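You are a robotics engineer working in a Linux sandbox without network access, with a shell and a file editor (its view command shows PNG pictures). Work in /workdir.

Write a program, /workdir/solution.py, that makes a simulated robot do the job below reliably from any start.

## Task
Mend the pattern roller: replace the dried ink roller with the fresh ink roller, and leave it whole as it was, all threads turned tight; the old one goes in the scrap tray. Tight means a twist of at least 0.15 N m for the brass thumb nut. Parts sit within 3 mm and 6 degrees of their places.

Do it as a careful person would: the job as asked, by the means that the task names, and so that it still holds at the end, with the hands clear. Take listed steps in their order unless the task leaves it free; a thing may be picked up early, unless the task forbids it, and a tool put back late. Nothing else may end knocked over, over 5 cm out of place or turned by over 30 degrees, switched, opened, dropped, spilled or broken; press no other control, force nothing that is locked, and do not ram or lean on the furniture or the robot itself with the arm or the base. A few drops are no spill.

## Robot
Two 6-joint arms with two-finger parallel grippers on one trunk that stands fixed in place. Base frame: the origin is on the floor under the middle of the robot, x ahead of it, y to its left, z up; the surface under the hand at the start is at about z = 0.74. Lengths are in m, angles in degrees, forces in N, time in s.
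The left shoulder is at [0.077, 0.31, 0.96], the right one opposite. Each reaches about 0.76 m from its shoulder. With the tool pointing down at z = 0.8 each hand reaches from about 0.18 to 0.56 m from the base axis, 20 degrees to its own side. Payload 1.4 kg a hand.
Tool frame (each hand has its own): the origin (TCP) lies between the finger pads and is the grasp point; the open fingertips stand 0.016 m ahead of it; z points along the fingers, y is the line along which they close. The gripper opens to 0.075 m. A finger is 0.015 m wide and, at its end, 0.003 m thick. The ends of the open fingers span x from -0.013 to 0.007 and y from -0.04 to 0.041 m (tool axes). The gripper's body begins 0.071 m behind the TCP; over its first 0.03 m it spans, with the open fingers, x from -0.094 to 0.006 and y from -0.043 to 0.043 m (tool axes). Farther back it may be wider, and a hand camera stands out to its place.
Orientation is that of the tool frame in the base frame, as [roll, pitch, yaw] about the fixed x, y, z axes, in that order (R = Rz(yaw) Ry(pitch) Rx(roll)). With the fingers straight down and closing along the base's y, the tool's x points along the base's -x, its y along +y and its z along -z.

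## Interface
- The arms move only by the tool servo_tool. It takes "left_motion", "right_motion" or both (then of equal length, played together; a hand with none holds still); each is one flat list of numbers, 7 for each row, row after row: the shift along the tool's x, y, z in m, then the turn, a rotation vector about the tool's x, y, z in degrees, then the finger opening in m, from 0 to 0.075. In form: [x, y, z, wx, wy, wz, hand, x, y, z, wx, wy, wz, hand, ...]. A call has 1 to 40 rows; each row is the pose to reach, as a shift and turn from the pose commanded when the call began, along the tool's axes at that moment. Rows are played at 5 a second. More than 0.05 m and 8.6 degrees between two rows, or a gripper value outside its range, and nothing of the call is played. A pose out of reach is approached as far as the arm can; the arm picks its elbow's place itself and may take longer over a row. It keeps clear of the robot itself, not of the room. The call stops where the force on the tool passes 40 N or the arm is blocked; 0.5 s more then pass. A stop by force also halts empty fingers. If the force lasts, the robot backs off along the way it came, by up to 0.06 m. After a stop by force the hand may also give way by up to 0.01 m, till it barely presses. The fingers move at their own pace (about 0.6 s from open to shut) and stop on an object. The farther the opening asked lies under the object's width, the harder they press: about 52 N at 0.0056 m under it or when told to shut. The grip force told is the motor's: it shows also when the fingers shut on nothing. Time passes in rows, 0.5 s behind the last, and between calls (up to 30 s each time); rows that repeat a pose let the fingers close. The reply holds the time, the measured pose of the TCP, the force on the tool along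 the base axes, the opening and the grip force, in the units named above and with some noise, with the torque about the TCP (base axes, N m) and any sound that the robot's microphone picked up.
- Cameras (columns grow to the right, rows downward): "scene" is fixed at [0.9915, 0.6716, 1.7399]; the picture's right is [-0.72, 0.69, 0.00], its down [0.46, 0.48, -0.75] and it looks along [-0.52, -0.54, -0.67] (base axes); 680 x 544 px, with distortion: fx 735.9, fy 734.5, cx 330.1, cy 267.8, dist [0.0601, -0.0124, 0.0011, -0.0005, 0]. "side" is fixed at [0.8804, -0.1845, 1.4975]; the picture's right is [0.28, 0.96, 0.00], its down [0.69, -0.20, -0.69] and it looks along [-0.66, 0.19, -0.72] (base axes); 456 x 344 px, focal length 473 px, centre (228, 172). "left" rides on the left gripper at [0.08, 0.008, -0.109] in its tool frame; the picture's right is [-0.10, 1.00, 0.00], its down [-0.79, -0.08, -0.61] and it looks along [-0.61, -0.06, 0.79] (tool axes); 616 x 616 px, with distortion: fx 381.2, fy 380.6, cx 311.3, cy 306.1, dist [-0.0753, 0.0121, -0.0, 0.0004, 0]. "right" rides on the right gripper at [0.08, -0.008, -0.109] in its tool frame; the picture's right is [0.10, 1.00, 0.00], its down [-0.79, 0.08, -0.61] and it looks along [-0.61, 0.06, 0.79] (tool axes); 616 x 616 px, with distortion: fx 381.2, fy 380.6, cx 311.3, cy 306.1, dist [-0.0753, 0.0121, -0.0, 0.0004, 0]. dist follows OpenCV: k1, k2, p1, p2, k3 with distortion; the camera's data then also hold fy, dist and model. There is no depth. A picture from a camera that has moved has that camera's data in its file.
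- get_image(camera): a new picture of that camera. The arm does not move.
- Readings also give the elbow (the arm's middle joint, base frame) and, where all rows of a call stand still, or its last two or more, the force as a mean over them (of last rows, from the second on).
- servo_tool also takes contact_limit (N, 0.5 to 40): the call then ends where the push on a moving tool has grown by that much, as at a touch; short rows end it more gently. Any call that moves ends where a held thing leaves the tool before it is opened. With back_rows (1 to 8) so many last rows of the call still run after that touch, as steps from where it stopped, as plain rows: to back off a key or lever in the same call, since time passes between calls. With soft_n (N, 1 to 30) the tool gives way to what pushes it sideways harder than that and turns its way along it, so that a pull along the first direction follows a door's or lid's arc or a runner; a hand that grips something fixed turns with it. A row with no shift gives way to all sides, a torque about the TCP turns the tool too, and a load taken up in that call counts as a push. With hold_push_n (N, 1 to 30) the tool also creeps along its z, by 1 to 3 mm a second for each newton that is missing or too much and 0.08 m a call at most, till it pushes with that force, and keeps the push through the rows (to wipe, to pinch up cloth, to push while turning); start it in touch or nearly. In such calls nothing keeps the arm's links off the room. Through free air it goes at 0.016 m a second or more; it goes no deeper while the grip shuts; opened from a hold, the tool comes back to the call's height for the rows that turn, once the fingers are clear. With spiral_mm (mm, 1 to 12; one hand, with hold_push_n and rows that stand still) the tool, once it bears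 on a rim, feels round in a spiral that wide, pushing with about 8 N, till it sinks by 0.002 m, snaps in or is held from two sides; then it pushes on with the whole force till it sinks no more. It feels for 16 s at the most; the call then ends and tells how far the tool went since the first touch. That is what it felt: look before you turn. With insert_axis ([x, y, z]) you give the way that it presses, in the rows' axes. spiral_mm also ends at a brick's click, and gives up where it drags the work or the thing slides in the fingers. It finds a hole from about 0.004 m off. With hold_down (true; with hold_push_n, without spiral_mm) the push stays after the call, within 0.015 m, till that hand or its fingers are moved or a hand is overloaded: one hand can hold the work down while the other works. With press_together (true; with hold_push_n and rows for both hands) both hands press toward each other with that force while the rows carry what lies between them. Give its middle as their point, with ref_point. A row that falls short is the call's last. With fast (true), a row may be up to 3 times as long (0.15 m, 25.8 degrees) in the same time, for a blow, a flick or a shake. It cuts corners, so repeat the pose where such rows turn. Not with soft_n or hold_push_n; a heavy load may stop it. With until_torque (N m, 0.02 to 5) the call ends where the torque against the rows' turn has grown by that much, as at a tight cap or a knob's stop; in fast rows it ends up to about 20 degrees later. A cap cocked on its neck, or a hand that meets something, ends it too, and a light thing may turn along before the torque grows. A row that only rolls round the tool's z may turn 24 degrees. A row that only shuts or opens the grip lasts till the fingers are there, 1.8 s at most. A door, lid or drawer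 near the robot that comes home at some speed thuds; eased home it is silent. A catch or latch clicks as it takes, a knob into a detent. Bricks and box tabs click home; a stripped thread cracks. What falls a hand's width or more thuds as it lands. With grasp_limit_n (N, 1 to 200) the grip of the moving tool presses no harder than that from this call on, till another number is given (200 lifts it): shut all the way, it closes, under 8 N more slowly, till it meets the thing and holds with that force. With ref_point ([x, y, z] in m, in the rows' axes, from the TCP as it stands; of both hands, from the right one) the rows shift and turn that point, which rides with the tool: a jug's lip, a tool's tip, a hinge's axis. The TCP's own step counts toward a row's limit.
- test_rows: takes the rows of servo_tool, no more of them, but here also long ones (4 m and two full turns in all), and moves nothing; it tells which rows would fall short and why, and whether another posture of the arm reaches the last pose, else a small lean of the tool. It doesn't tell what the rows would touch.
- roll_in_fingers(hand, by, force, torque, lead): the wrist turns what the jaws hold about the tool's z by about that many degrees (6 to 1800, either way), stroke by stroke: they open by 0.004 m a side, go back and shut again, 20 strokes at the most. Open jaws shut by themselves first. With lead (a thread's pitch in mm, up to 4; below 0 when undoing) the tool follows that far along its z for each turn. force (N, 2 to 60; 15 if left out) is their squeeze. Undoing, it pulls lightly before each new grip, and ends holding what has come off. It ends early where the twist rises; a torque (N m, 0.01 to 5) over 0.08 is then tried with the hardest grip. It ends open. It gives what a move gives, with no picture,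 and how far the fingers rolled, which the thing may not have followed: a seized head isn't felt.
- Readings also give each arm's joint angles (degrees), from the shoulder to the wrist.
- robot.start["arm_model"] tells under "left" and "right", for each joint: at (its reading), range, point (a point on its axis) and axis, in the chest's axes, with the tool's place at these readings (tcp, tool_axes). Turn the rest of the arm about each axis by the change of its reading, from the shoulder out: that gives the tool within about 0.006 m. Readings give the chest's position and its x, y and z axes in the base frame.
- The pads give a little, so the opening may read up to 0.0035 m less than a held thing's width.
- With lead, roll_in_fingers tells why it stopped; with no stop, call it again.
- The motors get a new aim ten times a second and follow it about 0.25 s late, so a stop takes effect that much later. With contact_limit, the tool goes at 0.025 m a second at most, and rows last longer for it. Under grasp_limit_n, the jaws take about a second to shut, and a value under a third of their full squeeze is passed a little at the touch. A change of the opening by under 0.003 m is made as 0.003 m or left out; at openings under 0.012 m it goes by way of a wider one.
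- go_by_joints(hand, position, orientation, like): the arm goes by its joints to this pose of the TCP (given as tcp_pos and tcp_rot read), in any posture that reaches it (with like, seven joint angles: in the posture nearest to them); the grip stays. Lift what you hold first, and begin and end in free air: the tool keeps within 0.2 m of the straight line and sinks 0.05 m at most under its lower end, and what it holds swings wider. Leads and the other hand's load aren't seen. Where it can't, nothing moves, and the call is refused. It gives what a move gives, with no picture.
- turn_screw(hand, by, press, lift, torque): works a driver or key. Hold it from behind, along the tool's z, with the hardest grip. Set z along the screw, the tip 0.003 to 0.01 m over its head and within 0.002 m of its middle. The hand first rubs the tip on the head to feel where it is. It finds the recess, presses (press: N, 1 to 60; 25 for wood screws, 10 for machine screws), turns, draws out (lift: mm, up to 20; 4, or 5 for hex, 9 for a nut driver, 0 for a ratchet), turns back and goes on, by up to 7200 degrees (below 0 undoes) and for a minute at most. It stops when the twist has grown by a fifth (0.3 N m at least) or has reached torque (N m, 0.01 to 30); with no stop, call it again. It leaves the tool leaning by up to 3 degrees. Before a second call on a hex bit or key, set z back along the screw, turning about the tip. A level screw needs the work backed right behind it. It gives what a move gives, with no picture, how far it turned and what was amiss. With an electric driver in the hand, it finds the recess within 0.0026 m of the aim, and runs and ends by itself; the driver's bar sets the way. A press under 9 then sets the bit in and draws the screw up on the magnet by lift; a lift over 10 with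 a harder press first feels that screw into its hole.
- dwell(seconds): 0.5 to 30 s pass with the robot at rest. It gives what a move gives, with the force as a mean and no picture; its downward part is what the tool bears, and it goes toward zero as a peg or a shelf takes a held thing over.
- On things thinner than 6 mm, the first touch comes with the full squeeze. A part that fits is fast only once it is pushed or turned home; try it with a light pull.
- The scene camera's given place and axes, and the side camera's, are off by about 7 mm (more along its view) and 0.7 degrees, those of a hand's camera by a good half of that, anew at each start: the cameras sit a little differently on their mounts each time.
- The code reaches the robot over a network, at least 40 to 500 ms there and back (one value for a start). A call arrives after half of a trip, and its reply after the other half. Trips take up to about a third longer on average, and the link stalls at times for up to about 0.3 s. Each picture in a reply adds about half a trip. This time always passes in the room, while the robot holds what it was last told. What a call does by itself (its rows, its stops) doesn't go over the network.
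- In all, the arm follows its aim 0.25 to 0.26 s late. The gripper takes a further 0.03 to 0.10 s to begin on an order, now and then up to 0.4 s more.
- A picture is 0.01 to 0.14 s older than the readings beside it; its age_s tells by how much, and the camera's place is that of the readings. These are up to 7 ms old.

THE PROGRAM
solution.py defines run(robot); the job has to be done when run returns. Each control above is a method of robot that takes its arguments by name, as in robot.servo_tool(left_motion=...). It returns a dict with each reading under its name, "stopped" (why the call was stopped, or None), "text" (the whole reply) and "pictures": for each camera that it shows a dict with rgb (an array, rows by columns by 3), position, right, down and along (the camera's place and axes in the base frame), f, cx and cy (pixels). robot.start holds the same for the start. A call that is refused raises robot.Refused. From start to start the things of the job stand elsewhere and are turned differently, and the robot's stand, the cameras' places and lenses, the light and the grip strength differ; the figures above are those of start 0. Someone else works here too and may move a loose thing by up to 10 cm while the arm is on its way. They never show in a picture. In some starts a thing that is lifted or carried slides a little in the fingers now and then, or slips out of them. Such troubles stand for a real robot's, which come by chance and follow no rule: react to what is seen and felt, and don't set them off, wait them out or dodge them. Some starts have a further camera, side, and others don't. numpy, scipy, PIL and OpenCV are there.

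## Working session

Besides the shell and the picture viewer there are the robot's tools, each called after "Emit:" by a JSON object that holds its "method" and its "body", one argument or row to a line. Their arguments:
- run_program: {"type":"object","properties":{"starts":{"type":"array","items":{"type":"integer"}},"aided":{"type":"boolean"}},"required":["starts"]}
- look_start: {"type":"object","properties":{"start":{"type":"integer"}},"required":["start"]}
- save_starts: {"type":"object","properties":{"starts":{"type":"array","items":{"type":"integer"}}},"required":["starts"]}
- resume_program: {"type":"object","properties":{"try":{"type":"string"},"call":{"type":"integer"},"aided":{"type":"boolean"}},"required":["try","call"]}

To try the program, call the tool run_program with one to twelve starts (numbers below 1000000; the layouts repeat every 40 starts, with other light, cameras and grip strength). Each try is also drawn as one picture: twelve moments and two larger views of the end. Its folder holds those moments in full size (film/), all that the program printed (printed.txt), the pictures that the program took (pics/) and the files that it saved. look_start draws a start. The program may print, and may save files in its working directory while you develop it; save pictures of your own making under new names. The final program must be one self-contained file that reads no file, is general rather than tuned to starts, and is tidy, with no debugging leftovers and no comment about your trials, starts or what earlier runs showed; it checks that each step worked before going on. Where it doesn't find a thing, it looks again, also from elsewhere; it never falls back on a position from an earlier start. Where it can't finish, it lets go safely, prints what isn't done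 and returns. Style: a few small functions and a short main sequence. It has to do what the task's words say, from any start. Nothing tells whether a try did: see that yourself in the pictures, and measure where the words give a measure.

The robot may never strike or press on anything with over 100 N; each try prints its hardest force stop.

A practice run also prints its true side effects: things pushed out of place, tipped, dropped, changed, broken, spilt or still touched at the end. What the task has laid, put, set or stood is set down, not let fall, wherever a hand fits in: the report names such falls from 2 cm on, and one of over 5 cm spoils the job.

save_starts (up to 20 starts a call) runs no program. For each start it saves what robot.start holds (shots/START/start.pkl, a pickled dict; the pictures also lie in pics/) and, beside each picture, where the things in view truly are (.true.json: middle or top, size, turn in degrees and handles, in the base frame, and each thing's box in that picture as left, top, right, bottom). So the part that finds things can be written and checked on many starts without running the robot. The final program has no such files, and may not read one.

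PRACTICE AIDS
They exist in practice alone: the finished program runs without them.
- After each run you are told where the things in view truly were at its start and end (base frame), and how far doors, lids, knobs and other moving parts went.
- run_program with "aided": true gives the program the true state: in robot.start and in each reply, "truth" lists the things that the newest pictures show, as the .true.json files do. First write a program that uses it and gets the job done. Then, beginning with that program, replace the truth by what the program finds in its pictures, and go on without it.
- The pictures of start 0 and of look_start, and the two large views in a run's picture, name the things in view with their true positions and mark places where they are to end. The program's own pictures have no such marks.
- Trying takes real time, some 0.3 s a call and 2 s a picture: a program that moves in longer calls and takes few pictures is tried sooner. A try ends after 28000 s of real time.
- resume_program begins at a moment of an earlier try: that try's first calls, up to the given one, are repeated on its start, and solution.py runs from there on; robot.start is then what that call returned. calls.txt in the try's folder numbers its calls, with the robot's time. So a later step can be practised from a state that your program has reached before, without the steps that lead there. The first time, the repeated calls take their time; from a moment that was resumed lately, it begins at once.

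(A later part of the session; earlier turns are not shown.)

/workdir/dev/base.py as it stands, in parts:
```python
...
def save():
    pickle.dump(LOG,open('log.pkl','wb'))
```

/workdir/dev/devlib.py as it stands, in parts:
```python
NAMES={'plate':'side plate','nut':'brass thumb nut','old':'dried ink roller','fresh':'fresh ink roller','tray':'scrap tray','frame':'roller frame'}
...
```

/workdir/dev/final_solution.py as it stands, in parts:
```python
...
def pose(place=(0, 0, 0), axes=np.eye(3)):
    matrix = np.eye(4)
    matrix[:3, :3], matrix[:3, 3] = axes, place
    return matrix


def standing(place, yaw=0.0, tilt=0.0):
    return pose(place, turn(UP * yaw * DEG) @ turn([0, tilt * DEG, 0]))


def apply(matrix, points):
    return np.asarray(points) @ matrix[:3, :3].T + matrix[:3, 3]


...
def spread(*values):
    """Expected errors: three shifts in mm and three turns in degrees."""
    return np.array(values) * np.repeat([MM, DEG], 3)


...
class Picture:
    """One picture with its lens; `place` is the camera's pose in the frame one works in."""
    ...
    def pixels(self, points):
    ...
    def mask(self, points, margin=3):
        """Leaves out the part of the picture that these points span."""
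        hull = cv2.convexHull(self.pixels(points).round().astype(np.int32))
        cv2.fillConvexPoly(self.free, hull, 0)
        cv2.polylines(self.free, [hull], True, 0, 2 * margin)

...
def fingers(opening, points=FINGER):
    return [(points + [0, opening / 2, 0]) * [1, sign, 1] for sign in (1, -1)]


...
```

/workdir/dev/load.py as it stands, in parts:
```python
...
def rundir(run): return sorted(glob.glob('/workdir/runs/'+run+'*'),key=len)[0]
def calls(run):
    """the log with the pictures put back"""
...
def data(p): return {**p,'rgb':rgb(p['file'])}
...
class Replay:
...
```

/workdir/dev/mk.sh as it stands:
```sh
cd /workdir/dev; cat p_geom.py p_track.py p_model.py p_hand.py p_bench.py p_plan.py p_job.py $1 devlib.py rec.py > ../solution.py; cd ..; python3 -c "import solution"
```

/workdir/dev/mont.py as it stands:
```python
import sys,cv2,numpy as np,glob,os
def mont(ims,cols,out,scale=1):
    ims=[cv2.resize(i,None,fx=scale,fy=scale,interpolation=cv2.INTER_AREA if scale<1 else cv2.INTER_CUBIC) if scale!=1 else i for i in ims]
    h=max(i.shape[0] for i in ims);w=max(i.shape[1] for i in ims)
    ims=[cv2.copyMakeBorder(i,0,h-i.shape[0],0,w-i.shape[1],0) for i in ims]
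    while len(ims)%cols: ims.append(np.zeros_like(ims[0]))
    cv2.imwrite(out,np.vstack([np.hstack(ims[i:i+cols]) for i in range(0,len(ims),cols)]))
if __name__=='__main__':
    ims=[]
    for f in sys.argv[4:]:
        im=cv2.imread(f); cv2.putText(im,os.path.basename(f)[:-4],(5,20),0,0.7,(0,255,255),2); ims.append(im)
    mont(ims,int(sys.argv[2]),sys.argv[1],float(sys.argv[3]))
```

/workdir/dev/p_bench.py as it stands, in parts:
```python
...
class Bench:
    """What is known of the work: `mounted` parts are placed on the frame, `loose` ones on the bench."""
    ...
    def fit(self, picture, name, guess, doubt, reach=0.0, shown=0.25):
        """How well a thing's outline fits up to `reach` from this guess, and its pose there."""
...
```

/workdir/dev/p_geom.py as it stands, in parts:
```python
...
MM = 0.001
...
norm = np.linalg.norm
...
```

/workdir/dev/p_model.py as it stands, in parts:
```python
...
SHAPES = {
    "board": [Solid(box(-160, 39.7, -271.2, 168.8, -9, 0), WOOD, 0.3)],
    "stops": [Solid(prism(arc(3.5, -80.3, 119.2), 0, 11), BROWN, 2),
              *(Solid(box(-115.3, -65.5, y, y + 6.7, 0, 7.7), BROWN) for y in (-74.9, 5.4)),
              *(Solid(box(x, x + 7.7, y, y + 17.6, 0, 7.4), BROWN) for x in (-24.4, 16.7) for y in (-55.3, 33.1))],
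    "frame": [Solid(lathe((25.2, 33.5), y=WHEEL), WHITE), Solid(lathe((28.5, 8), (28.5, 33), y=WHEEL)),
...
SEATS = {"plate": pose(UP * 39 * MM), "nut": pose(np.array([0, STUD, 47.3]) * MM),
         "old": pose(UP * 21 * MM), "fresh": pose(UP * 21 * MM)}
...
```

```bash
cd /workdir/dev; cat p_hand.py p_geom.py; cat p_head.py
```

```text
# ---------------------------------------------------------------- the hands

JOINTS = [0, 1, 3, 4, 5, 6]
MOUNTS = {"left": pose([0.08, 0.008, -0.1094], turn(np.array([-28.43, -31.38, 91.76]) * DEG)),
          "right": pose([0.08, -0.008, -0.1094], turn(np.array([-30.56, -27.73, 81.09]) * DEG))}
FINGER = np.array([(-32.09, 1.14, -16.14), (-17.22, 0.13, 0.37), (-4.6, 0.15, 14.4), (5.81, 0.17, 14.34),
                   (6.42, 2.71, 14.49), (6.64, 7.55, -13.21), (6.76, 20.94, -45.44),
                   (7, 30, -65), (-45, 2, -60), (-6, 0, 16), (-6, 3, 16), (6.5, 0, 16), (6.5, 3, 16)]) * MM
FINGER_CLOUD = Solid(FINGER).cloud
BODY_CLOUD = np.vstack([Solid(box(-94, 8, -50, 50, -130, -68)).cloud,
                        apply(MOUNTS["left"], Solid(box(-24, 24, -24, 24, -26, 4)).cloud)])
PINCH = np.array([-1, 0, 9.5]) * MM


def tool(point, yaw, lean):
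    """The tool's pose with the pinch at this point; it leans about the line the fingers close along."""
    axes = standing(point, yaw, -lean)[:3, :3] @ np.diag([-1.0, 1, -1])
    return pose(point - axes @ PINCH, axes)


def yaw_of(place):
    return bearing(np.cross(place[:3, 1], UP))


def fingers(opening, points=FINGER):
    return [(points + [0, opening / 2, 0]) * [1, sign, 1] for sign in (1, -1)]


def width_of(name, play=0.0):
    return 2 * (HALF[name][0] + play)


def gripper(*openings):
    return np.vstack([BODY_CLOUD, *(part for opening in openings for part in fingers(opening, FINGER_CLOUD))])


def between(start, end, share):
    """A pose on the straight way between two, with the hand never turned through its back."""
    swing = UP * (yaw_of(end) - yaw_of(start)) * DEG
    rest = turn_of(turn(-swing) @ end[:3, :3] @ start[:3, :3].T)
    axes = turn(swing * share) @ turn(rest * share) @ start[:3, :3]
    return pose(apply(start, PINCH) * (1 - share) + apply(end, PINCH) * share - axes @ PINCH, axes)


class FingerEdge:
    """A finger's outline as the hand's camera sees it."""
    paint, weight, hollow = DARK, 1.0, True

    def __init__(self, points):
        self.points = points[:7][::-1] if points[0, 1] > 0 else points[:7]

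    def rim(self, place, eye):
        return np.c_[0:6, 1:7]


class Linkage:
    """One arm's joints, for telling what it reaches; the hand is never rolled fully backwards."""

    def __init__(self, start, side):
        model = start["arm_model"][side]
        chest = pose(start["chest position"], np.transpose(start["chest axes"]))
        self.rest, self.range = np.radians(model["at"])[JOINTS], np.radians(model["range"])[JOINTS]
        self.range[-1, 0] += 15 * DEG
        self.points = apply(chest, np.array(model["point"])[JOINTS])
        self.axes = np.array(model["axis"])[JOINTS] @ chest[:3, :3].T
        self.axes /= norm(self.axes, axis=1)[:, None]
        self.tool = chest @ pose(model["tcp"], Rotation.from_matrix(np.transpose(model["tool_axes"])).as_matrix())

    def forward(self, angles):
        motion, axes, points = HERE, [], []
        for axis, point, angle in zip(self.axes, self.points, angles - self.rest):
            axes.append(motion[:3, :3] @ axis)
            points.append(apply(motion, point))
            motion = motion @ twist(np.r_[0, 0, 0, axis * angle], pose(point))
        place = motion @ self.tool
        return place, np.c_[np.cross(axes, place[:3, 3] - points), axes].T

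    def spare(self, goal):
        """Degrees left to the nearest joint limit or to a stretched elbow; below 0 if out of reach."""
        angles, scale = self.rest, np.repeat([1, 0.2], 3)
        for _ in range(14):
            place, slopes = self.forward(angles)
            miss, slopes = gap(goal, place) * scale, slopes * scale[:, None]
            if norm(miss) < 0.3 * MM:
                room = np.r_[angles - self.range[:, 0], self.range[:, 1] - angles] / DEG
                return min(room.min(), (angles[2] / DEG - 25) / 2)
            step = np.linalg.solve(slopes.T @ slopes + 1e-4 * np.eye(6), slopes.T @ miss)
            angles = np.clip(angles + step * min(1, 0.6 / abs(step).max()), *self.range.T)
        return -1.0


class Hand:
    """One hand. `read` is its pose by the motors, `error` what its camera adds to that, `aim` its command."""

    def __init__(self, bench, side):
        self.bench, self.robot, self.side, self.reply = bench, bench.robot, side, bench.robot.start
        self.linkage = Linkage(self.reply, side)
        self.mount, self.error = MOUNTS[side], np.zeros(6)
        self.sent, self.grip, self.checked = bench.work @ self.read, self.opening, None
        self.load, self.hold = None, HERE

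    @property
    def read(self):
        axes = Rotation.from_euler("xyz", self.reply[self.side + "_tcp_rot"], degrees=True).as_matrix()
        return inv(self.bench.work) @ pose(self.reply[self.side + "_tcp_pos"], axes)

    @property
    def place(self):
        return shifted(self.read, self.error)

    @property
    def aim(self):
        return inv(self.bench.work) @ self.sent

    @property
    def home(self):
        return inv(self.bench.work) @ tool(np.array([0.24, 0.4 if self.side == "left" else -0.4, 0.96]), 0, 0)

    @property
    def opening(self):
        return min(self.reply[self.side + "_opening"], 0.075)

    @property
    def torque(self):
        return self.reply[self.side + "_wrist_torque"][2]

    def holds(self, name):
        return -4.5 * MM < self.opening - width_of(name) < 3.5 * MM

    def command(self, place):
        return shifted(place, -self.error)

    def spare(self, place):
        return self.linkage.spare(self.bench.work @ self.command(place))

    def play(self, aims, **options):
        """Runs the command through these poses; False if the call was cut short or the hand stayed behind."""
        rows = []
        for aim in aims:
            step = inv(self.aim) @ aim
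            rows += [*step[:3, 3], *turn_of(step) / DEG, self.grip]
        try:
            self.reply = self.robot.servo_tool(**{self.side + "_motion": [float(v) for v in rows]}, **options)
        except self.robot.Refused:
            note('SOUND REFUSED')  #D
            return False
        short = self.reply["stopped"] or any("out of reach" in key for key in self.reply)
        aim = self.read if short else aims[-1]
        if "row's line" in str(short):
            path = [self.aim, *aims]
            path = [between(a, b, share) for a, b in zip(path, path[1:]) for share in np.linspace(0, 1, 9)]
            aim = min(path, key=lambda place: norm(gap(place, self.read)[:3]))
        self.sent = self.bench.work @ aim
        if short: note('   short',[v[:150] for k,v in self.reply.items() if k=='stopped' and v or 'out of reach' in k],*ft(self))  #D
        if self.load and not self.holds(self.load):
            raise Slip
        return not short and norm(gap(aim, self.read)[:3]) < 20 * MM

    def steer(self, aim, speed=0.1, rest=3, **options):
        """Eases the command along a straight line to this one."""
        step = gap(aim, self.aim)
        angle = max(norm(step[3:]) / DEG, abs(yaw_of(aim) - yaw_of(self.aim)))
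        count = int(np.ceil(1.6 * max(norm(step[:3]) * 5 / speed, angle / 7.5, 0.5)))
        shares = (1 - np.cos(np.arange(1, count + 1) * np.pi / count)) / 2
        aims = [between(self.aim, aim, share) for share in shares] + [aim] * rest
        return all(self.play(aims[at:at + 40], **options) for at in range(0, len(aims), 40))

    def go(self, place, **options):
        return self.steer(self.command(place), **options)

    def rise(self, height, **options):
        return self.steer(raised(self.aim, height), **options)

    def swoop(self, aim):
        """Lifts a little and comes down steadily on this command; joints that start from rest stick and jump."""
        lift = [raised(between(self.aim, aim, share), share * 11 * MM) for share in (0.3, 0.7, 1, 1)]
        self.play(lift + [raised(aim, height * MM) for height in (9.5, 7.5, 5.5, 3.5, 1.5, 0, 0, 0)])

    def settle(self, place, within, tries):
        """Corrects the command till the hand has come to rest near this place."""
        for _ in range(tries):
            miss = gap(place, self.place)
            if norm(miss[:3]) < within and norm(miss[3:]) < 20 * within:
                return
            self.steer(shifted(self.aim, 0.5 * miss))

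    def set_grip(self, opening, force=None):
        self.grip = opening
        self.play([self.aim] * (5 if force else 3), **({"grasp_limit_n": force} if force else {}))

    def picture(self):
        picture = Picture(self.robot.get_image(camera=self.side)["pictures"][self.side])
        picture.place = self.mount
        return picture

    def calibrate(self):
        """Finds how the camera sits on the gripper from the outline of the fingers."""
        edges = [(FingerEdge(points), HERE) for points in fingers(self.opening)]
        fit = Fit(self.picture(), [(edges, self.mount, spread(5, 5, 5, 0.15, 0.15, 0.15))], 36)
        note('calibrate',self.side,fit.match,mmdeg(gap(inv(fit.motions[0]) @ self.mount,self.mount)))  #D
        if fit.match > 0.7:
            self.mount = inv(fit.motions[0]) @ self.mount
        return fit.match > 0.7

    def view(self):
        """A picture placed in the work frame, with the gripper masked out."""
        picture = self.picture()
        for points in fingers(self.opening):
            cv2.fillPoly(picture.free, [picture.pixels(points[:9]).round().astype(np.int32)], 0)
        picture.free[400:] = 0
        picture.free = cv2.erode(picture.free, np.ones((7, 7), np.uint8))
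        picture.place = self.place @ self.mount
        return picture


from collections import namedtuple
from contextlib import suppress
from operator import itemgetter

import cv2
import numpy as np
from scipy.ndimage import gaussian_filter1d
from scipy.spatial import ConvexHull
from scipy.spatial.transform import Rotation

MM = 0.001
DEG = np.pi / 180
UP = np.array([0.0, 0.0, 1.0])
HERE = np.eye(4)
inv = np.linalg.inv
norm = np.linalg.norm
first = itemgetter(0)


class Trouble(Exception):
    """A step that can't be finished."""


class Slip(Exception):
    """The load has left the fingers."""


# ---------------------------------------------------------------- poses

def turn(vector):
    return cv2.Rodrigues(np.asarray(vector, float))[0]


def turn_of(matrix):
    return Rotation.from_matrix(matrix[:3, :3]).as_rotvec()


def pose(place=(0, 0, 0), axes=np.eye(3)):
    matrix = np.eye(4)
    matrix[:3, :3], matrix[:3, 3] = axes, place
    return matrix


def standing(place, yaw=0.0, tilt=0.0):
    return pose(place, turn(UP * yaw * DEG) @ turn([0, tilt * DEG, 0]))


def apply(matrix, points):
    return np.asarray(points) @ matrix[:3, :3].T + matrix[:3, 3]


def twist(step, pivot):
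    """The motion that shifts by step[:3] and turns by step[3:], in the axes of the pivot pose."""
    return pivot @ pose(step[:3], turn(step[3:])) @ inv(pivot)


def shifted(place, step):
    return pose(place[:3, 3] + step[:3], turn(step[3:]) @ place[:3, :3])


def gap(goal, now):
    """The step by which one pose is shifted to another."""
    return np.r_[goal[:3, 3] - now[:3, 3], turn_of(goal[:3, :3] @ now[:3, :3].T)]


def raised(place, height):
    return pose(UP * height) @ place


def bearing(vector):
    return np.arctan2(vector[1], vector[0]) / DEG


def tilt_of(place):
    return np.arccos(min(abs(place[2, 2]), 1)) / DEG


def spread(*values):
    """Expected errors: three shifts in mm and three turns in degrees."""
    return np.array(values) * np.repeat([MM, DEG], 3)


"""Mends the pattern roller.

Thumb nut and side plate come off, the dried ink roller goes into the scrap tray, the fresh one onto
its axle, and plate and nut go back on. The motors' readings are too coarse for these fits, so the
hands' cameras steer: the outlines of the things are laid on the pictures' edges, which tells where
the hand, the work and the load truly are.
"""
```

```bash
cd /workdir/dev; cat p_track.py devlib.py rec.py t40.py t45.py vw.py ed.py
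```

```text
# ---------------------------------------------------------------- fitting shapes to pictures

class Solid:
    """A convex shape. `paint` holds up to three weightings of log(r, g, b) that make it stand out by about 1."""

    def __init__(self, points, paint=None, weight=1.0, hollow=False):
        self.points, self.paint, self.weight, self.hollow = np.array(points, float), paint, weight, hollow
        self.faces = np.unique(ConvexHull(self.points).equations.round(7), axis=0)
        random = np.random.default_rng(0)
        ends, share = self.points[random.integers(len(points), size=(2, 200))], random.random((200, 1))
        self.cloud = np.vstack([self.points, ends[0] * share + ends[1] * (1 - share)])

    def rim(self, place, eye):
        """Pairs of corner numbers round the outline, as seen from above."""
        rays = apply(place, self.points) - eye
        flat = rays[:, :2] / np.maximum(-rays[:, 2:], MM)
        ring = ConvexHull(flat).vertices
        return np.c_[ring, np.roll(ring, -1)]

    def hides(self, place, eye, points):
        eye, points = apply(inv(place), eye), apply(inv(place), points)
        depth = points @ self.faces[:, :3].T + self.faces[:, 3] + 0.3 * MM
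        rate = (eye - points) @ self.faces[:, :3].T + 1e-12
        cross = -depth / rate
        enter = np.where(rate < 0, cross, 0).max(1)
        return np.maximum(enter, 0) < np.where(rate > 0, cross, 1).min(1)


class Picture:
    """One picture with its lens; `place` is the camera's pose in the frame one works in."""

    def __init__(self, data):
        self.rgb = data["rgb"].astype(np.float32)
        self.log = np.log(cv2.GaussianBlur(self.rgb, (0, 0), 0.8) + 12)
        self.focus = np.array([data["f"], data.get("fy", data["f"])])
        self.centre = np.array([data["cx"], data["cy"]])
        self.dist = np.array(data.get("dist", np.zeros(5)), float)
        axes = np.array([data["right"], data["down"], data["along"]]).T
        self.place = pose(data["position"], Rotation.from_matrix(axes).as_matrix())
        self.free = np.ones(self.rgb.shape[:2], np.uint8)

    def pixels(self, points):
        local = apply(inv(self.place), points)
        x, y = np.moveaxis(local[..., :2] / np.maximum(local[..., 2:], MM), -1, 0).clip(-1.5, 1.5)
        k1, k2, p1, p2, k3 = self.dist
        r = x * x + y * y
        gain = 1 + r * (k1 + r * (k2 + r * k3))
        bent = [x * gain + 2 * p1 * x * y + p2 * (r + 2 * x * x),
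                y * gain + p1 * (r + 2 * y * y) + 2 * p2 * x * y]
        return np.stack(bent, -1) * self.focus + self.centre

    def on_level(self, pixels, height):
        """Where the rays through these pixels meet a level plane."""
        flat = (np.reshape(pixels, (-1, 1, 2)) - self.centre) / self.focus
        flat = cv2.undistortPoints(flat, np.eye(3), self.dist).reshape(-1, 2)
        rays = np.c_[flat, np.ones(len(flat))] @ self.place[:3, :3].T
        eye = self.place[:3, 3]
        return eye + rays * ((height - eye[2]) / np.minimum(rays[:, 2], -0.02))[:, None]

    def shows(self, pixels, margin=4):
        size = np.array(self.free.shape[::-1])
        u, v = np.clip(pixels, 0, size - 1).astype(int).T
        return ((pixels > margin) & (pixels < size - 1 - margin)).all(1) & (self.free[v, u] > 0)

    def blobs(self, colour, height):
        """Middle, bearing and spread on a level plane of the largest patches of this colour."""
        red, green, blue = np.moveaxis(self.log, -1, 0)
        tones = np.stack([red - green, blue - green, green - np.percentile(green, 75)], -1)
        for tone in np.reshape(colour[0], (-1, 3)):
            like = (norm((tones - tone) / colour[1], axis=2) < 1) & (self.free > 0)
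            _, labels, stats, _ = cv2.connectedComponentsWithStats(like.astype(np.uint8))
            for label in 1 + np.argsort(-stats[1:, 4])[:12]:
                if stats[label, 4] >= 12:
                    points = self.on_level(np.argwhere(labels == label)[:, ::-1], height)
                    sizes, axes = np.linalg.eigh(np.cov(points[:, :2].T))
                    yield points.mean(0), bearing(axes[:, 1]), np.sqrt(sizes[1])

    def mask(self, points, margin=3):
        """Leaves out the part of the picture that these points span."""
        hull = cv2.convexHull(self.pixels(points).round().astype(np.int32))
        cv2.fillConvexPoly(self.free, hull, 0)
        cv2.polylines(self.free, [hull], True, 0, 2 * margin)

    @staticmethod
    def read(image, pixels):
        u, v = np.moveaxis(pixels.astype(np.float32), -1, 0)
        return cv2.remap(image, u, v, cv2.INTER_LINEAR, borderMode=cv2.BORDER_REPLICATE)


class Outline:
    """Points along the visible outline of placed solids, with their outward normals in a picture."""

    def __init__(self, picture, solids, others=(), spacing=3.0):
        eye, rows = picture.place[:3, 3], []
        for number, (solid, place) in enumerate(solids):
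            if solid.paint is None:
                continue
            pairs = solid.rim(place, eye)
            a, b = apply(place, solid.points[pairs.T])
            length = norm(b - a, axis=1) / norm((a + b) / 2 - eye, axis=1) * picture.focus[0]
            ends = np.r_[0, np.cumsum(length)]
            at = np.arange(spacing / 2, ends[-1], spacing)
            side = np.searchsorted(ends, at) - 1
            share = (at - ends[side]) / length[side]
            along = (b - a)[side]
            rows.append(np.c_[a[side] + along * share[:, None], along / norm(along, axis=1)[:, None],
                              np.tile([*np.resize(solid.paint, 9), solid.weight, number], (len(at), 1))])
        whole, rows = len(rows[0]), np.vstack(rows)
        rows = rows[picture.shows(picture.pixels(rows[:, :3]))]
        for solid, place in [*solids, *others]:
            if len(rows) and not solid.hollow:
                rows = rows[~solid.hides(place, eye, rows[:, :3])]
        self.points, self.paint = rows[:, :3], rows[:, 6:15].reshape(-1, 3, 3)
        self.weight, self.number = rows[:, 15], rows[:, 16].astype(int)
        self.pixels, self.shown = picture.pixels(self.points), (self.number == 0).sum() / max(whole, 1)
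        along = picture.pixels(self.points + rows[:, 3:6] * 1e-5) - self.pixels
        self.normal = np.c_[-along[:, 1], along[:, 0]] / (norm(along, axis=1)[:, None] + 1e-12)
        self.picture = picture

    def slopes(self, pivot):
        """How far each point moves outward, in pixels, for each part of a twist about the pivot."""
        moved = [self.picture.pixels(apply(twist(step, pivot), self.points)) for step in np.eye(6) * 1e-5]
        return np.einsum("knc,nc->nk", moved - self.pixels, self.normal) / 1e-5

    def across(self, image, offsets):
        pixels = self.pixels[:, None] + self.normal[:, None] * offsets[..., None]
        return self.picture.read(image, pixels)

    def drops(self, strip, span):
        """How much the paint falls off outward, over `span` places of a strip of log colours."""
        level = np.einsum("ntc,nkc->knt", strip, self.paint)
        return (level[..., :-span] - level[..., span:]).max(0)

    def contrast(self, reach):
        """How much each place across the outline looks like the solid's edge, from 0 to 1."""
        offsets = np.arange(-reach - 2.0, reach + 3)
        drops, free = self.drops(self.across(self.picture.log, offsets), 4), self.across(self.picture.free, offsets)
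        return (drops * free[:, :-4] * free[:, 4:] * 1.5 - 0.2).clip(0, 1)

    def edges(self):
        """The edge's offset at each point to a fraction of a pixel, and how clear that edge is."""
        offsets = np.arange(-5, 5.1, 0.5)
        strip = gaussian_filter1d(self.across(self.picture.rgb, offsets), 1.2, axis=1)
        logs, change = np.log(strip + 12), norm(strip[:, 2:] - strip[:, :-2], axis=2)
        strength = change[:, 3:-3] * (self.drops(logs, 4)[:, 2:-2] * 3).clip(0, 1)
        rows, best = np.arange(len(strip)), (strength * np.exp(-(offsets[4:-4] / 4) ** 2)).argmax(1)
        a, b, c = (change[rows, best + k] for k in (2, 3, 4))
        shift = ((a - c) / np.minimum(2 * (a - 2 * b + c), -1e-6)).clip(-1, 1)
        return offsets[best + 4] + shift * 0.5, (self.drops(logs, 8)[rows, best] * 3 - 0.5).clip(0, 1)


def search(outline, slopes, spread, reach):
    """The twist that lays the outline best on edges up to `reach` pixels away."""
    score = outline.contrast(reach) * outline.weight[:, None]
    rows, random = np.arange(len(score)), np.random.default_rng(0)
    best, width = np.zeros((1, len(spread))), reach / 4
    bend = slopes.T @ (slopes * outline.weight[:, None]) / outline.weight.sum()
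    while width > 0.8:
        smooth = np.pad(gaussian_filter1d(score, width, axis=1), ((0, 0), (1, 1)))
        root = np.linalg.cholesky(inv(bend / (1.3 * width) ** 2 + np.diag(spread ** -2.0)))
        for _ in range(3):
            tries = best[random.integers(len(best), size=300)] + random.normal(size=(300, len(spread))) @ root.T
            tries = np.vstack([best, tries])
            where = (tries @ slopes.T + reach + 1.5).clip(0, 2 * reach + 2).astype(int)
            value = smooth[rows, where].sum(1) * np.exp(-0.01 * ((tries / spread) ** 2).sum(1))
            best = tries[np.argsort(-value)[:12]]
        width /= 1.7
    return best[0]


class Fit:
    """Moves bodies till their outlines lie on a picture's edges.

    A body is (placed solids, pivot pose, spread); the first one carries the others along.
    `motions` are the results, `match` is the share of the outline that found its edge.
    """

    def __init__(self, picture, bodies, reach=0, others=()):
        self.bodies, self.motions = bodies, [HERE] * len(bodies)
        self.owner = np.repeat(np.arange(len(bodies)), [len(body[0]) for body in bodies])
        self.spread = np.concatenate([body[2] for body in bodies]) + 1e-7
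        for span, cut in [(reach, 0), (reach // 3, 0), (0, 3.0), (0, 1.8), (0, 1.2)]:
            if not cut and span < 4:
                continue
            totals = [self.motions[0]] + [self.motions[0] @ motion for motion in self.motions[1:]]
            solids = [(solid, total @ place) for total, body in zip(totals, bodies) for solid, place in body[0]]
            self.outline = outline = Outline(picture, solids, others, 4.0 if span else 2.5)
            if len(outline.points) < 8:
                self.match = self.seen = 0
                return
            slopes = np.hstack([outline.slopes(total @ body[1]) * (self.owner[outline.number, None] * k == k * k)
                                for k, (total, body) in enumerate(zip(totals, bodies))])
            steps = search(outline, slopes, self.spread, span) if span else self.refine(slopes, cut)
            self.motions = [motion @ twist(step, body[1])
                            for motion, step, body in zip(self.motions, steps.reshape(-1, 6), bodies)]

    def refine(self, slopes, cut):
        so_far = np.concatenate([gap(inv(body[1]) @ motion @ body[1], HERE)
                                 for motion, body in zip(self.motions, self.bodies)])
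        offset, clear = self.outline.edges()
        step = np.zeros(len(so_far))
        for _ in range(6):
            miss = offset - slopes @ step
            weight = self.outline.weight * clear * (1 - (miss / cut).clip(-1, 1) ** 2) ** 2
            bend = slopes.T @ (slopes * weight[:, None]) + np.diag(self.spread ** -2.0)
            step = np.linalg.solve(bend, slopes.T @ (weight * offset) - so_far / self.spread ** 2)
        self.found = (abs(miss) < 1.2) & (clear > 0.3)
        self.match, self.seen = self.found.mean(), self.found.sum()
        return step


NAMES={'plate':'side plate','nut':'brass thumb nut','old':'dried ink roller','fresh':'fresh ink roller','tray':'scrap tray','frame':'roller frame'}
def mmdeg(g): return np.r_[g[:3]*1000,g[3:]/DEG]
def show(p): return np.r_[p[:3,3]*1000,bearing(p[:3,0]),tilt_of(p)].round(1)
def ft(h): return np.array(h.reply[h.side+'_ft_force']),np.array(h.reply[h.side+'_wrist_torque']),h.opening*1000,h.reply[h.side+'_gripper_force']
def fmt(a): return ' '.join(np.array2string(x,precision=2,suppress_small=True,max_line_width=200) if isinstance(x,np.ndarray) else ('%.2f'%x if isinstance(x,float) else str(x)) for x in a)
INK=[]


# ---- development only: records every call
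import pickle as _pk, time as _tm
_run=run
NOTES=[]; KEPT=[]
class _Rec:
    def __init__(s,robot): s._r=robot; s.start=robot.start; s.Refused=robot.Refused; s.log=[('start',{},robot.start)]; s.truth=robot.start.get('truth'); s.clock=0
    def __getattr__(s,name):
        f=getattr(s._r,name)
        def call(**kw):
            try: r=f(**kw)
            except s._r.Refused as e: s.log.append((name,kw,e.args)); raise
            s.truth=r.get('truth') or s.truth; s.clock=r.get('clock',s.clock)
            s.log.append((name,kw,{**r,'pictures':{c:{**p,'rgb':None} for c,p in r['pictures'].items()}}))
            for k in r:
                if 'sound' in k or 'hear' in k or 'micro' in k: note('SOUND',k,r[k])
            return r
        return call
_R=[None]
def note(*a): NOTES.append('%3d %3ds '%(len(_R[0].log)-1,_R[0].clock)+fmt(a))
def truth(b,name):
    T={t['name']:t for t in _R[0].truth or []}; t=T.get(NAMES[name])
    if not t: return ''
    if not hasattr(_R[0],'W') or not isinstance(_R[0].__dict__.get('W'),np.ndarray):
        c=[x for x in _R[0].log[0][2].get('truth',[]) if x['name']=='pattern roller board'][0]['centre']; _R[0].W=np.array([c[0]+.06,c[1]+.051,.749])
    return 'T(%d,%d,%d %d/%d)'%(*np.round((t['centre']-_R[0].W)*1000),t['yaw'],t['tilt'])
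def keep(b,h,pic): KEPT.append(dict(call=len(_R[0].log)-1,side=h.side,cam=pic.place,tcp=h.place,read=h.read,mount=h.mount,opening=h.opening,load=h.load,hold=h.hold,frame=b.frame,mounted=dict(b.mounted),loose=dict(b.loose),work=b.work,hands=[{k:v for k,v in x.__dict__.items() if k in('mount','error','sent','grip','checked','load','hold')} for x in b.hands]))
def run(robot):
    _R[0]=r=_Rec(robot); r.W=None; t0=_tm.time()
    try: _run(r)
    finally:
        note('real time',_tm.time()-t0)
        open('notes.txt','w').write('\n'.join(NOTES)+'\n')
        r.log[0]=('start',{},{**robot.start,'pictures':{c:{**p,'rgb':None} for c,p in robot.start['pictures'].items()}})
        _pk.dump(r.log,open('log.pkl','wb')); _pk.dump(KEPT,open('kept.pkl','wb'))
from load import *
def state(run,c):
    d=rundir(run); L=pickle.load(open(d+'/log.pkl','rb')); K=pickle.load(open(d+'/kept.pkl','rb')); R=Replay(L[0][2]); b=Bench(R); k=[k for k in K if k['call']<=c][-1]
    b.work,b.frame,b.mounted,b.loose=k['work'],k['frame'],dict(k['mounted']),dict(k['loose'])
    for h,d in zip(b.hands,k['hands']):
        h.__dict__.update(d); h.reply=[l[2] for l in L[:c] if l[0]!='get_image'][-1]
    return b
if __name__=='__main__':
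  for c in (190,216):
    b=state('020_start61',c); print(b.work[:3,3],{n:show(p) for n,p in b.loose.items()})
    relief=Relief(b.places('old'))
    for h in b.hands:
        print(h.side,mmdeg(h.error))
        for nm,pt in(('tray',b.loose['tray'][:3,3]+UP*.005),('old',b.places()['old'][:3,3])):
          for lean in (0,8,*LEANS,43):
            print(nm,lean,' '.join('%3d/%d'%(h.spare(tool(pt+UP*.015,y,lean)),relief.room(apply(tool(pt+UP*.003,y,lean),gripper_round('old')))) for y in YAWS))
from load import *
seen=set()
for s in range(40):
    st,T,W=shot(s); key=tuple(W[:2,3].round(2))
    if key in seen: continue
    seen.add(key); b=Bench(Replay(st)); b.work=W
    for n in('fresh','tray'): t=T[NAMES[n]]; b.loose[n]=standing(apply(inv(W),t['centre']),t['yaw']+90,t['tilt'])
    b.loose.pop('fresh'); relief=Relief(b.places('nut')); o=[]
    def okw(place,lean):
        r=[]
        for h in b.hands:
            for yaw in YAWS:
                take,depth=grasp('nut',place,Way(yaw,lean,3.6*MM,0,0,0),relief)
                if depth>1.5*MM and ease(h,'nut',take,relief)>=0: r.append('%s%d'%(h.side[0],yaw))
        return r
    for nm,place in(('stud',SEATS['nut']),('board',resting_places(b,'nut')[0])):
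        o.append(nm+' '+' '.join('%d:%d'%(l,len(okw(place,l))) for l in((43,50,57,64,71) if nm=='stud' else (36,40,43,46))))
    g=resting_places(b,'nut')[0]
    o.append('put '+' '.join('%d:%d'%(l,sum(ease(h,'nut',tool(g[:3,3]+UP*.007,y,l),relief)>=0 for h in b.hands for y in YAWS)) for l in(-28,-34,-40,-46,-52)))
    print(s,key,' | '.join(o),flush=True)
from load import *
# overlay of the model as believed at the given looks:  vw.py RUN calls...
import sys
def views(run,cs,s=1,names=None):
    L=calls(run); K=pickle.load(open(rundir(run)+'/kept.pkl','rb')); ims=[]
    for k in K:
        if k['call'] not in cs: continue
        pic=Picture(data(L[k['call']][2]['pictures'][k['side']])); pic.place=k['cam']
        P={**FIXED,'frame':k['frame'],**k['loose'],**{n:k['frame']@p for n,p in k['mounted'].items()}}
        if k['load']: P[k['load']]=k['tcp']@k['hold']
        o=Outline(pic,placed(P),spacing=5)
        im=draw(pic,outline=o,s=s); cv2.putText(im,str(k['call']),(5,20),0,.7,(0,0,255),2); ims.append(im)
    return ims
if __name__=='__main__':
    s=float(os.environ.get('S',1))
    ims=views(sys.argv[1],set(map(int,sys.argv[2:])),s)
    ims=[im[:int(430*s)] for im in ims]
    while len(ims)%2: ims.append(ims[0]*0)
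    cv2.imwrite('/workdir/v/m.png',np.vstack([np.hstack(ims[i:i+2]) for i in range(0,len(ims),2)]))
def sub(f,a,b):
    s=open(f).read(); assert s.count(a)==1,(f,s.count(a),a); open(f,'w').write(s.replace(a,b))
def cut(f,a,z,b):
    s=open(f).read(); i=s.index(a); j=s.index(z,i) if z else len(s); open(f,'w').write(s[:i]+b+s[j:])
```

```bash
cd /workdir/dev; sh mk.sh; cat load.py; ls ../runs | tail -30; grep -n "SOUND\|SLIP\|plan nut\|seated nut\|spot nut\|lowered" ../runs/024_start82/notes.txt | sed -n 1,200p | cut -c1-170 | tail -75
```

```text
import sys,pickle,glob,os,json,time
sys.path.insert(0,'/workdir/dev')
for _p in('geom','track','model','hand','bench','plan'):
    if os.path.exists('/workdir/dev/p_%s.py'%_p): exec(compile(open('/workdir/dev/p_%s.py'%_p).read(),'p_%s.py'%_p,'exec'))
exec(open('/workdir/dev/devlib.py').read())
VERBOSE=[0]
def note(*a):
    if VERBOSE[0]: print(fmt(a))
def truth(*a): return ''
def keep(*a): pass
from mont import mont
np.set_printoptions(precision=2,suppress=True,linewidth=170)
def rgb(f): return cv2.imread(f)[...,::-1].copy()
def rundir(run): return sorted(glob.glob('/workdir/runs/'+run+'*'),key=len)[0]
def calls(run):
    """the log with the pictures put back"""
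    d=rundir(run)
    L=pickle.load(open(d+'/log.pkl','rb')); fs=sorted(glob.glob(d+'/pics/*.png'),key=lambda f:int(os.path.basename(f).split('_')[0]))
    n=sum(1 for c in L if c[0]=='get_image'); later=fs[len(fs)-n:]; k=0
    for name,kw,r in L:
        if name=='get_image':
            assert kw['camera'] in later[k]; r['pictures'][kw['camera']]['file']=later[k]; k+=1
    for c,p in L[0][2]['pictures'].items(): p['file']=d+'/pics/000_%s.png'%c
    return L
def data(p): return {**p,'rgb':rgb(p['file'])}
def draw(pic,fit=None,outline=None,s=2):
    im=cv2.resize(pic.rgb[...,::-1].astype(np.uint8),None,fx=s,fy=s,interpolation=cv2.INTER_CUBIC)
    for f in (fit if isinstance(fit,list) else [fit] if fit else []):
        o=f.outline
        if not hasattr(f,'found') or len(f.found)!=len(o.pixels): continue
        for p,ok in zip(o.pixels,f.found): cv2.circle(im,tuple(((p+.5)*s-.5).round().astype(int).tolist()),1,(0,255,0) if ok else (255,0,255),-1)
    if outline is not None:
        for p in outline.pixels: cv2.circle(im,tuple(((p+.5)*s-.5).round().astype(int).tolist()),1,(255,0,0),-1)
    return im
def shot(s):
    st=pickle.load(open('/workdir/shots/%d/start.pkl'%s,'rb')); T={}
    for c in st['pictures']: T.update({t['name']:t for t in json.load(open('/workdir/shots/%d/pics/000_%s.true.json'%(s,c)))['things']})
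    c=T['pattern roller board']['centre']; return st,T,pose([c[0]+.06,c[1]+.051,.749])
class Replay:
    def __init__(s,start): s.start=start; s.next=None
    def get_image(s,camera): return {'pictures':{camera:data(s.next)}}
020_start55
020_start61
020_start76
021_start61
022_start45
022_start47
022_start52
022_start54
022_start56
022_start57
022_start59
022_start61
023_start60
023_start62
023_start65
023_start66
023_start68
023_start72
023_start73
023_start74
023_start77
023_start78
023_start79
023_start98
024_start80
024_start82
024_start83
024_start85
024_start87
024_start90
71:114 241s    seated nut 0.96 [ 0.55 -0.43  2.89  0.03  0.09 -0.  ] z 53.19 T(1,-45,53 118/0) T(1,-49,26 -89/0)
75:115 241s plan nut left [-10.   15.    3.6   0.   15.    0. ] put -10.00 15.00 [ -50. -110.    5.    0.    0.] (43,)
98:131 263s SOUND drop nut [-31.2 -84.1  80. ]
99:132 267s SLIP nut T(-33,-72,5 114/180)
105:138 282s    spot nut 0.64 [-33.6 -73.9   5.   17.6   0. ] T(-33,-72,5 114/180)
132:157 314s SOUND drop plate [-90.  -30.   35.7]
133:158 318s SLIP plate T(-90,-33,11 -90/0)
163:179 345s SOUND drop old [ -40.3 -117.4   87.5]
164:180 351s SLIP old T(-35,-100,13 -90/0)
238:232 447s SOUND drop fresh [ 0.2  0.8 70.5]
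239:233 451s SLIP fresh T(0,0,21 -91/0)
260:248 474s SOUND drop plate [ 0.1  0.1 77.8]
261:249 479s SLIP plate T(-4,-2,50 -89/27)
288:268 517s plan nut left [10.  22.   3.6  0.  22.   0. ] put 10.00 22.00 [  0.2 -44.5  53.3   0.3   0. ] (34,)
303:279 542s SOUND drop nut [-30.  -69.2  79.8]
304:280 545s SLIP nut T(-33,-73,5 114/180)
307:283 549s    seated nut 0 [0. 0. 0. 0. 0. 0.] z 50.30 T(-33,-73,5 114/180) T(0,-48,26 -90/0)
311:285 552s    seated nut 0 [0. 0. 0. 0. 0. 0.] z 50.30 T(-33,-73,5 114/180) T(0,-48,26 -90/0)
312:285 552s    spot nut 0.70 [-32.7 -72.6  -4.8 -99.1   0.3] T(-33,-73,5 114/180)
321:292 560s    spot nut 0.84 [-34.  -72.1   5.  -27.3   0. ] T(-33,-73,5 114/180)
324:293 560s plan nut left [10.  29.   3.6  0.  29.   0. ] put 10.00 29.00 [ -0.1 -44.7  53.3   0.    0. ] (37,)
330:299 571s    spot nut 0.80 [-86.6 -28.5   5.  154.4   0. ] T(-86,-28,5 108/180)
333:300 571s plan nut left [-10.   15.    3.6   0.   15.    0. ] put -10.00 15.00 [ -0.3 -44.9  53.3  -0.    0. ] (43,)
359:318 602s lowered [-0.56 -0.08 -7.16] [-0.56 -0.08 -7.16] [-1.8  1.2  0.8] [0.01 0.04 0.04] 23.00 23.20 T(1,-44,47 108/180) T(0,-48,26 -90/0)
362:321 606s    seated nut 0.75 [ 0.15  0.42 -4.01 -0.03  0.1  -0.  ] z 46.29 T(1,-44,47 108/180) T(0,-48,26 -90/0)
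384:355 679s    seated nut 0.83 [ 0.59 -0.08 -5.03 -0.13  0.09 -0.  ] z 45.27 T(1,-45,47 -68/180) T(1,-49,26 -90/0)
387:359 690s    seated nut 0.57 [ 0.27 -0.2  -4.29  0.04  0.03 -0.01] z 46.01 T(1,-45,47 -68/180) T(1,-49,26 -90/0)
524:510 884s    seated nut 0.69 [ 0.18  0.01 -4.45  0.09  0.11 -0.  ] z 45.85 T(1,-46,47 -67/180) T(1,-49,26 -90/0)
546:546 958s    seated nut 0.82 [ 0.3  -0.04 -4.83 -0.11  0.09 -0.  ] z 45.47 T(1,-46,47 112/180) T(1,-49,26 -90/0)
683:699 1161s    seated nut 0.78 [ 0.65  0.45 -5.23 -0.03 -0.    0.  ] z 45.07 T(1,-45,47 119/180) T(1,-50,26 -90/0)
686:701 1168s    seated nut 0.54 [ 0.05 -0.02 -3.47  0.02  0.02 -0.  ] z 46.83 T(1,-45,47 119/180) T(1,-50,26 -90/0)
688:702 1168s    spot nut 0.69 [ -0.9 -44.3  44.1 162.1  87.6] T(1,-45,47 119/180)
691:704 1171s    seated nut 0.50 [ 0.09  0.   -3.49  0.01  0.01 -0.  ] z 46.81 T(1,-45,47 119/180) T(1,-50,26 -90/0)
695:707 1176s    seated nut 0.59 [ 0.03  0.05 -4.96 -0.    0.02  0.  ] z 45.34 T(1,-45,47 119/180) T(1,-50,26 -90/0)
717:742 1249s    seated nut 0.80 [ 0.44 -0.19 -4.8   0.02  0.03 -0.  ] z 45.50 T(1,-46,47 -61/180) T(1,-50,26 -90/0)
854:894 1450s    seated nut 0.69 [ 0.3   0.05 -4.14  0.11  0.17  0.  ] z 46.16 T(1,-47,47 -52/180) T(1,-50,26 -90/0)
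876:930 1521s    seated nut 0.81 [ 0.69 -0.22 -4.68 -0.06  0.07  0.  ] z 45.62 T(1,-47,47 139/180) T(1,-50,26 -90/0)
1013:1083 1724s    seated nut 0.69 [-0.09 -0.22 -4.08  0.09  0.1   0.  ] z 46.22 T(0,-47,47 146/180) T(0,-50,26 -91/0)
1030:1103 1759s    seated nut 0.66 [ 0.07 -0.08 -3.97  0.05  0.19 -0.  ] z 46.33 T(1,-47,47 53/180) T(0,-50,26 -91/0)
1167:1251 1952s    seated nut 0.72 [-0.28 -0.18 -4.83  0.    0.09 -0.  ] z 45.47 T(0,-45,47 54/180) T(0,-50,26 -91/0)
```

```bash
cd /workdir/dev; cat > t46.py <<'E'
from load import *
import sys
FL=standing((0,0,0),0,180)
out=[]
for run in sys.argv[2:]:
    L=calls(run); K=pickle.load(open(rundir(run)+'/kept.pkl','rb')); st=L[0][2]
    c=[x for x in st['truth'] if x['name']=='pattern roller board'][0]['centre']; W=np.array([c[0]+.06,c[1]+.051,.749])
    b=Bench(Replay(st)); n=0
    for k in K[::2]:
        r=L[k['call']][2]; t=[x for x in r.get('truth',[]) if x['name']==NAMES['nut']]
        if not t or k['load']=='nut': continue
        t=t[0]; p=np.array(t['centre'])-W
        b.work,b.frame,b.mounted,b.loose=k['work'],k['frame'],dict(k['mounted']),dict(k['loose'])
        pic=Picture(data(r['pictures'][k['side']])); pic.place=k['mount']
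        for pts in fingers(k['opening']): cv2.fillPoly(pic.free,[pic.pixels(pts[:9]).round().astype(np.int32)],0)
        pic.free[400:]=0; pic.free=cv2.erode(pic.free,np.ones((7,7),np.uint8)); pic.place=k['cam']
        if k['load']: pic.mask(apply(k['tcp']@k['hold'],SHAPES[k['load']][0].points))
        if 5<t['tilt']<175: continue
        stud=p[2]>.04
        ms=[]
        for g in (pose(p),pose(p)@FL):
            if stud: g=pose([*apply(b.frame,SEATS['nut'][:3,3])[:2],0.0503],g[:3,:3]); m,pl=b.fit(pic,'nut',g,spread(.3,.3,5,.5,.5,.3),6*MM,.5)
            else: m,pl=b.fit(pic,'nut',g,spread(2,2,0,0,0,3),5*MM,.5)
            ms+=[m,pl[2,3]*1000-p[2]*1000]
        if max(ms[0],ms[2])>0: out.append([t['tilt']>90,stud,norm(p-k['cam'][:3,3]),*ms])
np.save(sys.argv[1],out)
E
export OMP_NUM_THREADS=1; (python3 t46.py /tmp/a.npy 024_start82 023_start60 023_start62 022_start45 & python3 t46.py /tmp/b.npy 024_start90 023_start65 023_start66 023_start77; wait)
python3 - <<'E'
import numpy as np
np.set_printoptions(precision=2,suppress=True,linewidth=170)
A=np.vstack([np.load('/tmp/a.npy'),np.load('/tmp/b.npy')]); q=[0,5,25,50,75,95,100]
for f in(0,1):
  for s in(0,1):
    for lo,hi in((0,.2),(.2,1)):
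      a=A[(A[:,0]==f)&(A[:,1]==s)&(A[:,2]>lo)&(A[:,2]<=hi)]
      if len(a): print('flipped',f,'stud',s,lo,len(a),'\n up',np.percentile(a[:,3],q),'\n fl',np.percentile(a[:,5],q),'\n fl-up',np.percentile(a[:,5]-a[:,3],q),'\n dz up',np.percentile(a[:,4],q),'dz fl',np.percentile(a[:,6],q))
E
```

```text
flipped 0 stud 0 0 26 
 up [0.62 0.71 0.89 0.93 0.97 1.   1.  ] 
 fl [0.6  0.63 0.74 0.77 0.81 0.85 0.88] 
 fl-up [-0.33 -0.28 -0.15 -0.13 -0.11 -0.02 -0.01] 
 dz up [-0. -0. -0. -0. -0.  0.  0.] dz fl [0. 0. 0. 0. 0. 0. 0.]
flipped 0 stud 0 0.2 11 
 up [0.44 0.46 0.77 0.92 0.95 1.   1.  ] 
 fl [0.43 0.47 0.74 0.83 0.92 0.98 1.  ] 
 fl-up [-0.17 -0.15 -0.11 -0.    0.01  0.07  0.11] 
 dz up [-0. -0. -0. -0.  0.  0.  0.] dz fl [-0. -0. -0. -0.  0.  0.  0.]
flipped 0 stud 1 0 159 
 up [0.69 0.76 0.86 0.92 0.96 0.99 1.  ] 
 fl [0.68 0.73 0.77 0.8  0.81 0.84 0.87] 
 fl-up [-0.27 -0.17 -0.15 -0.12 -0.08 -0.02  0.04] 
 dz up [-0.8  -0.39 -0.08  0.1   0.42  0.78  1.1 ] dz fl [0.65 1.14 1.47 1.65 1.99 2.3  2.69]
flipped 0 stud 1 0.2 25 
 up [0.56 0.57 0.63 0.74 0.8  0.83 0.93] 
 fl [0.52 0.58 0.64 0.74 0.78 0.81 0.82] 
 fl-up [-0.11 -0.05 -0.    0.    0.    0.02  0.05] 
 dz up [-2.46 -1.39 -0.24 -0.03  0.08  0.72  1.58] dz fl [-0.98  0.13  1.34  1.52  1.63  2.28  2.9 ]
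flipped 1 stud 0 0 14 
 up [0.52 0.52 0.67 0.76 0.8  0.83 0.85] 
 fl [0.52 0.56 0.87 0.92 0.98 1.   1.  ] 
 fl-up [0.   0.04 0.12 0.17 0.19 0.25 0.3 ] 
 dz up [-0. -0. -0. -0. -0. -0. -0.] dz fl [-0. -0. -0.  0.  0.  0.  0.]
flipped 1 stud 0 0.2 11 
 up [0.4  0.47 0.64 0.78 0.85 0.86 0.88] 
 fl [0.39 0.51 0.67 0.84 0.97 0.98 0.98] 
 fl-up [-0.09 -0.05 -0.01  0.09  0.13  0.17  0.2 ] 
 dz up [-0. -0. -0. -0. -0. -0. -0.] dz fl [-0. -0. -0.  0.  0.  0.  0.]
flipped 1 stud 1 0 77 
 up [0.66 0.72 0.78 0.8  0.82 0.85 0.87] 
 fl [0.68 0.73 0.77 0.8  0.83 0.87 0.94] 
 fl-up [-0.07 -0.06 -0.03  0.01  0.03  0.06  0.1 ] 
 dz up [-2.36 -2.22 -1.58 -1.35 -1.04 -0.69 -0.62] dz fl [-0.77 -0.62  0.02  0.23  0.57  0.88  0.98]
flipped 1 stud 1 0.2 19 
 up [0.44 0.45 0.55 0.64 0.72 0.83 0.91] 
 fl [0.43 0.44 0.54 0.62 0.71 0.8  0.91] 
 fl-up [-0.1  -0.05 -0.03 -0.02  0.01  0.04  0.05] 
 dz up [-6.57 -6.55 -4.5  -3.83 -2.84 -1.54 -0.2 ] dz fl [-5.08 -5.07 -2.9  -2.32 -1.28  0.05  1.33]
```

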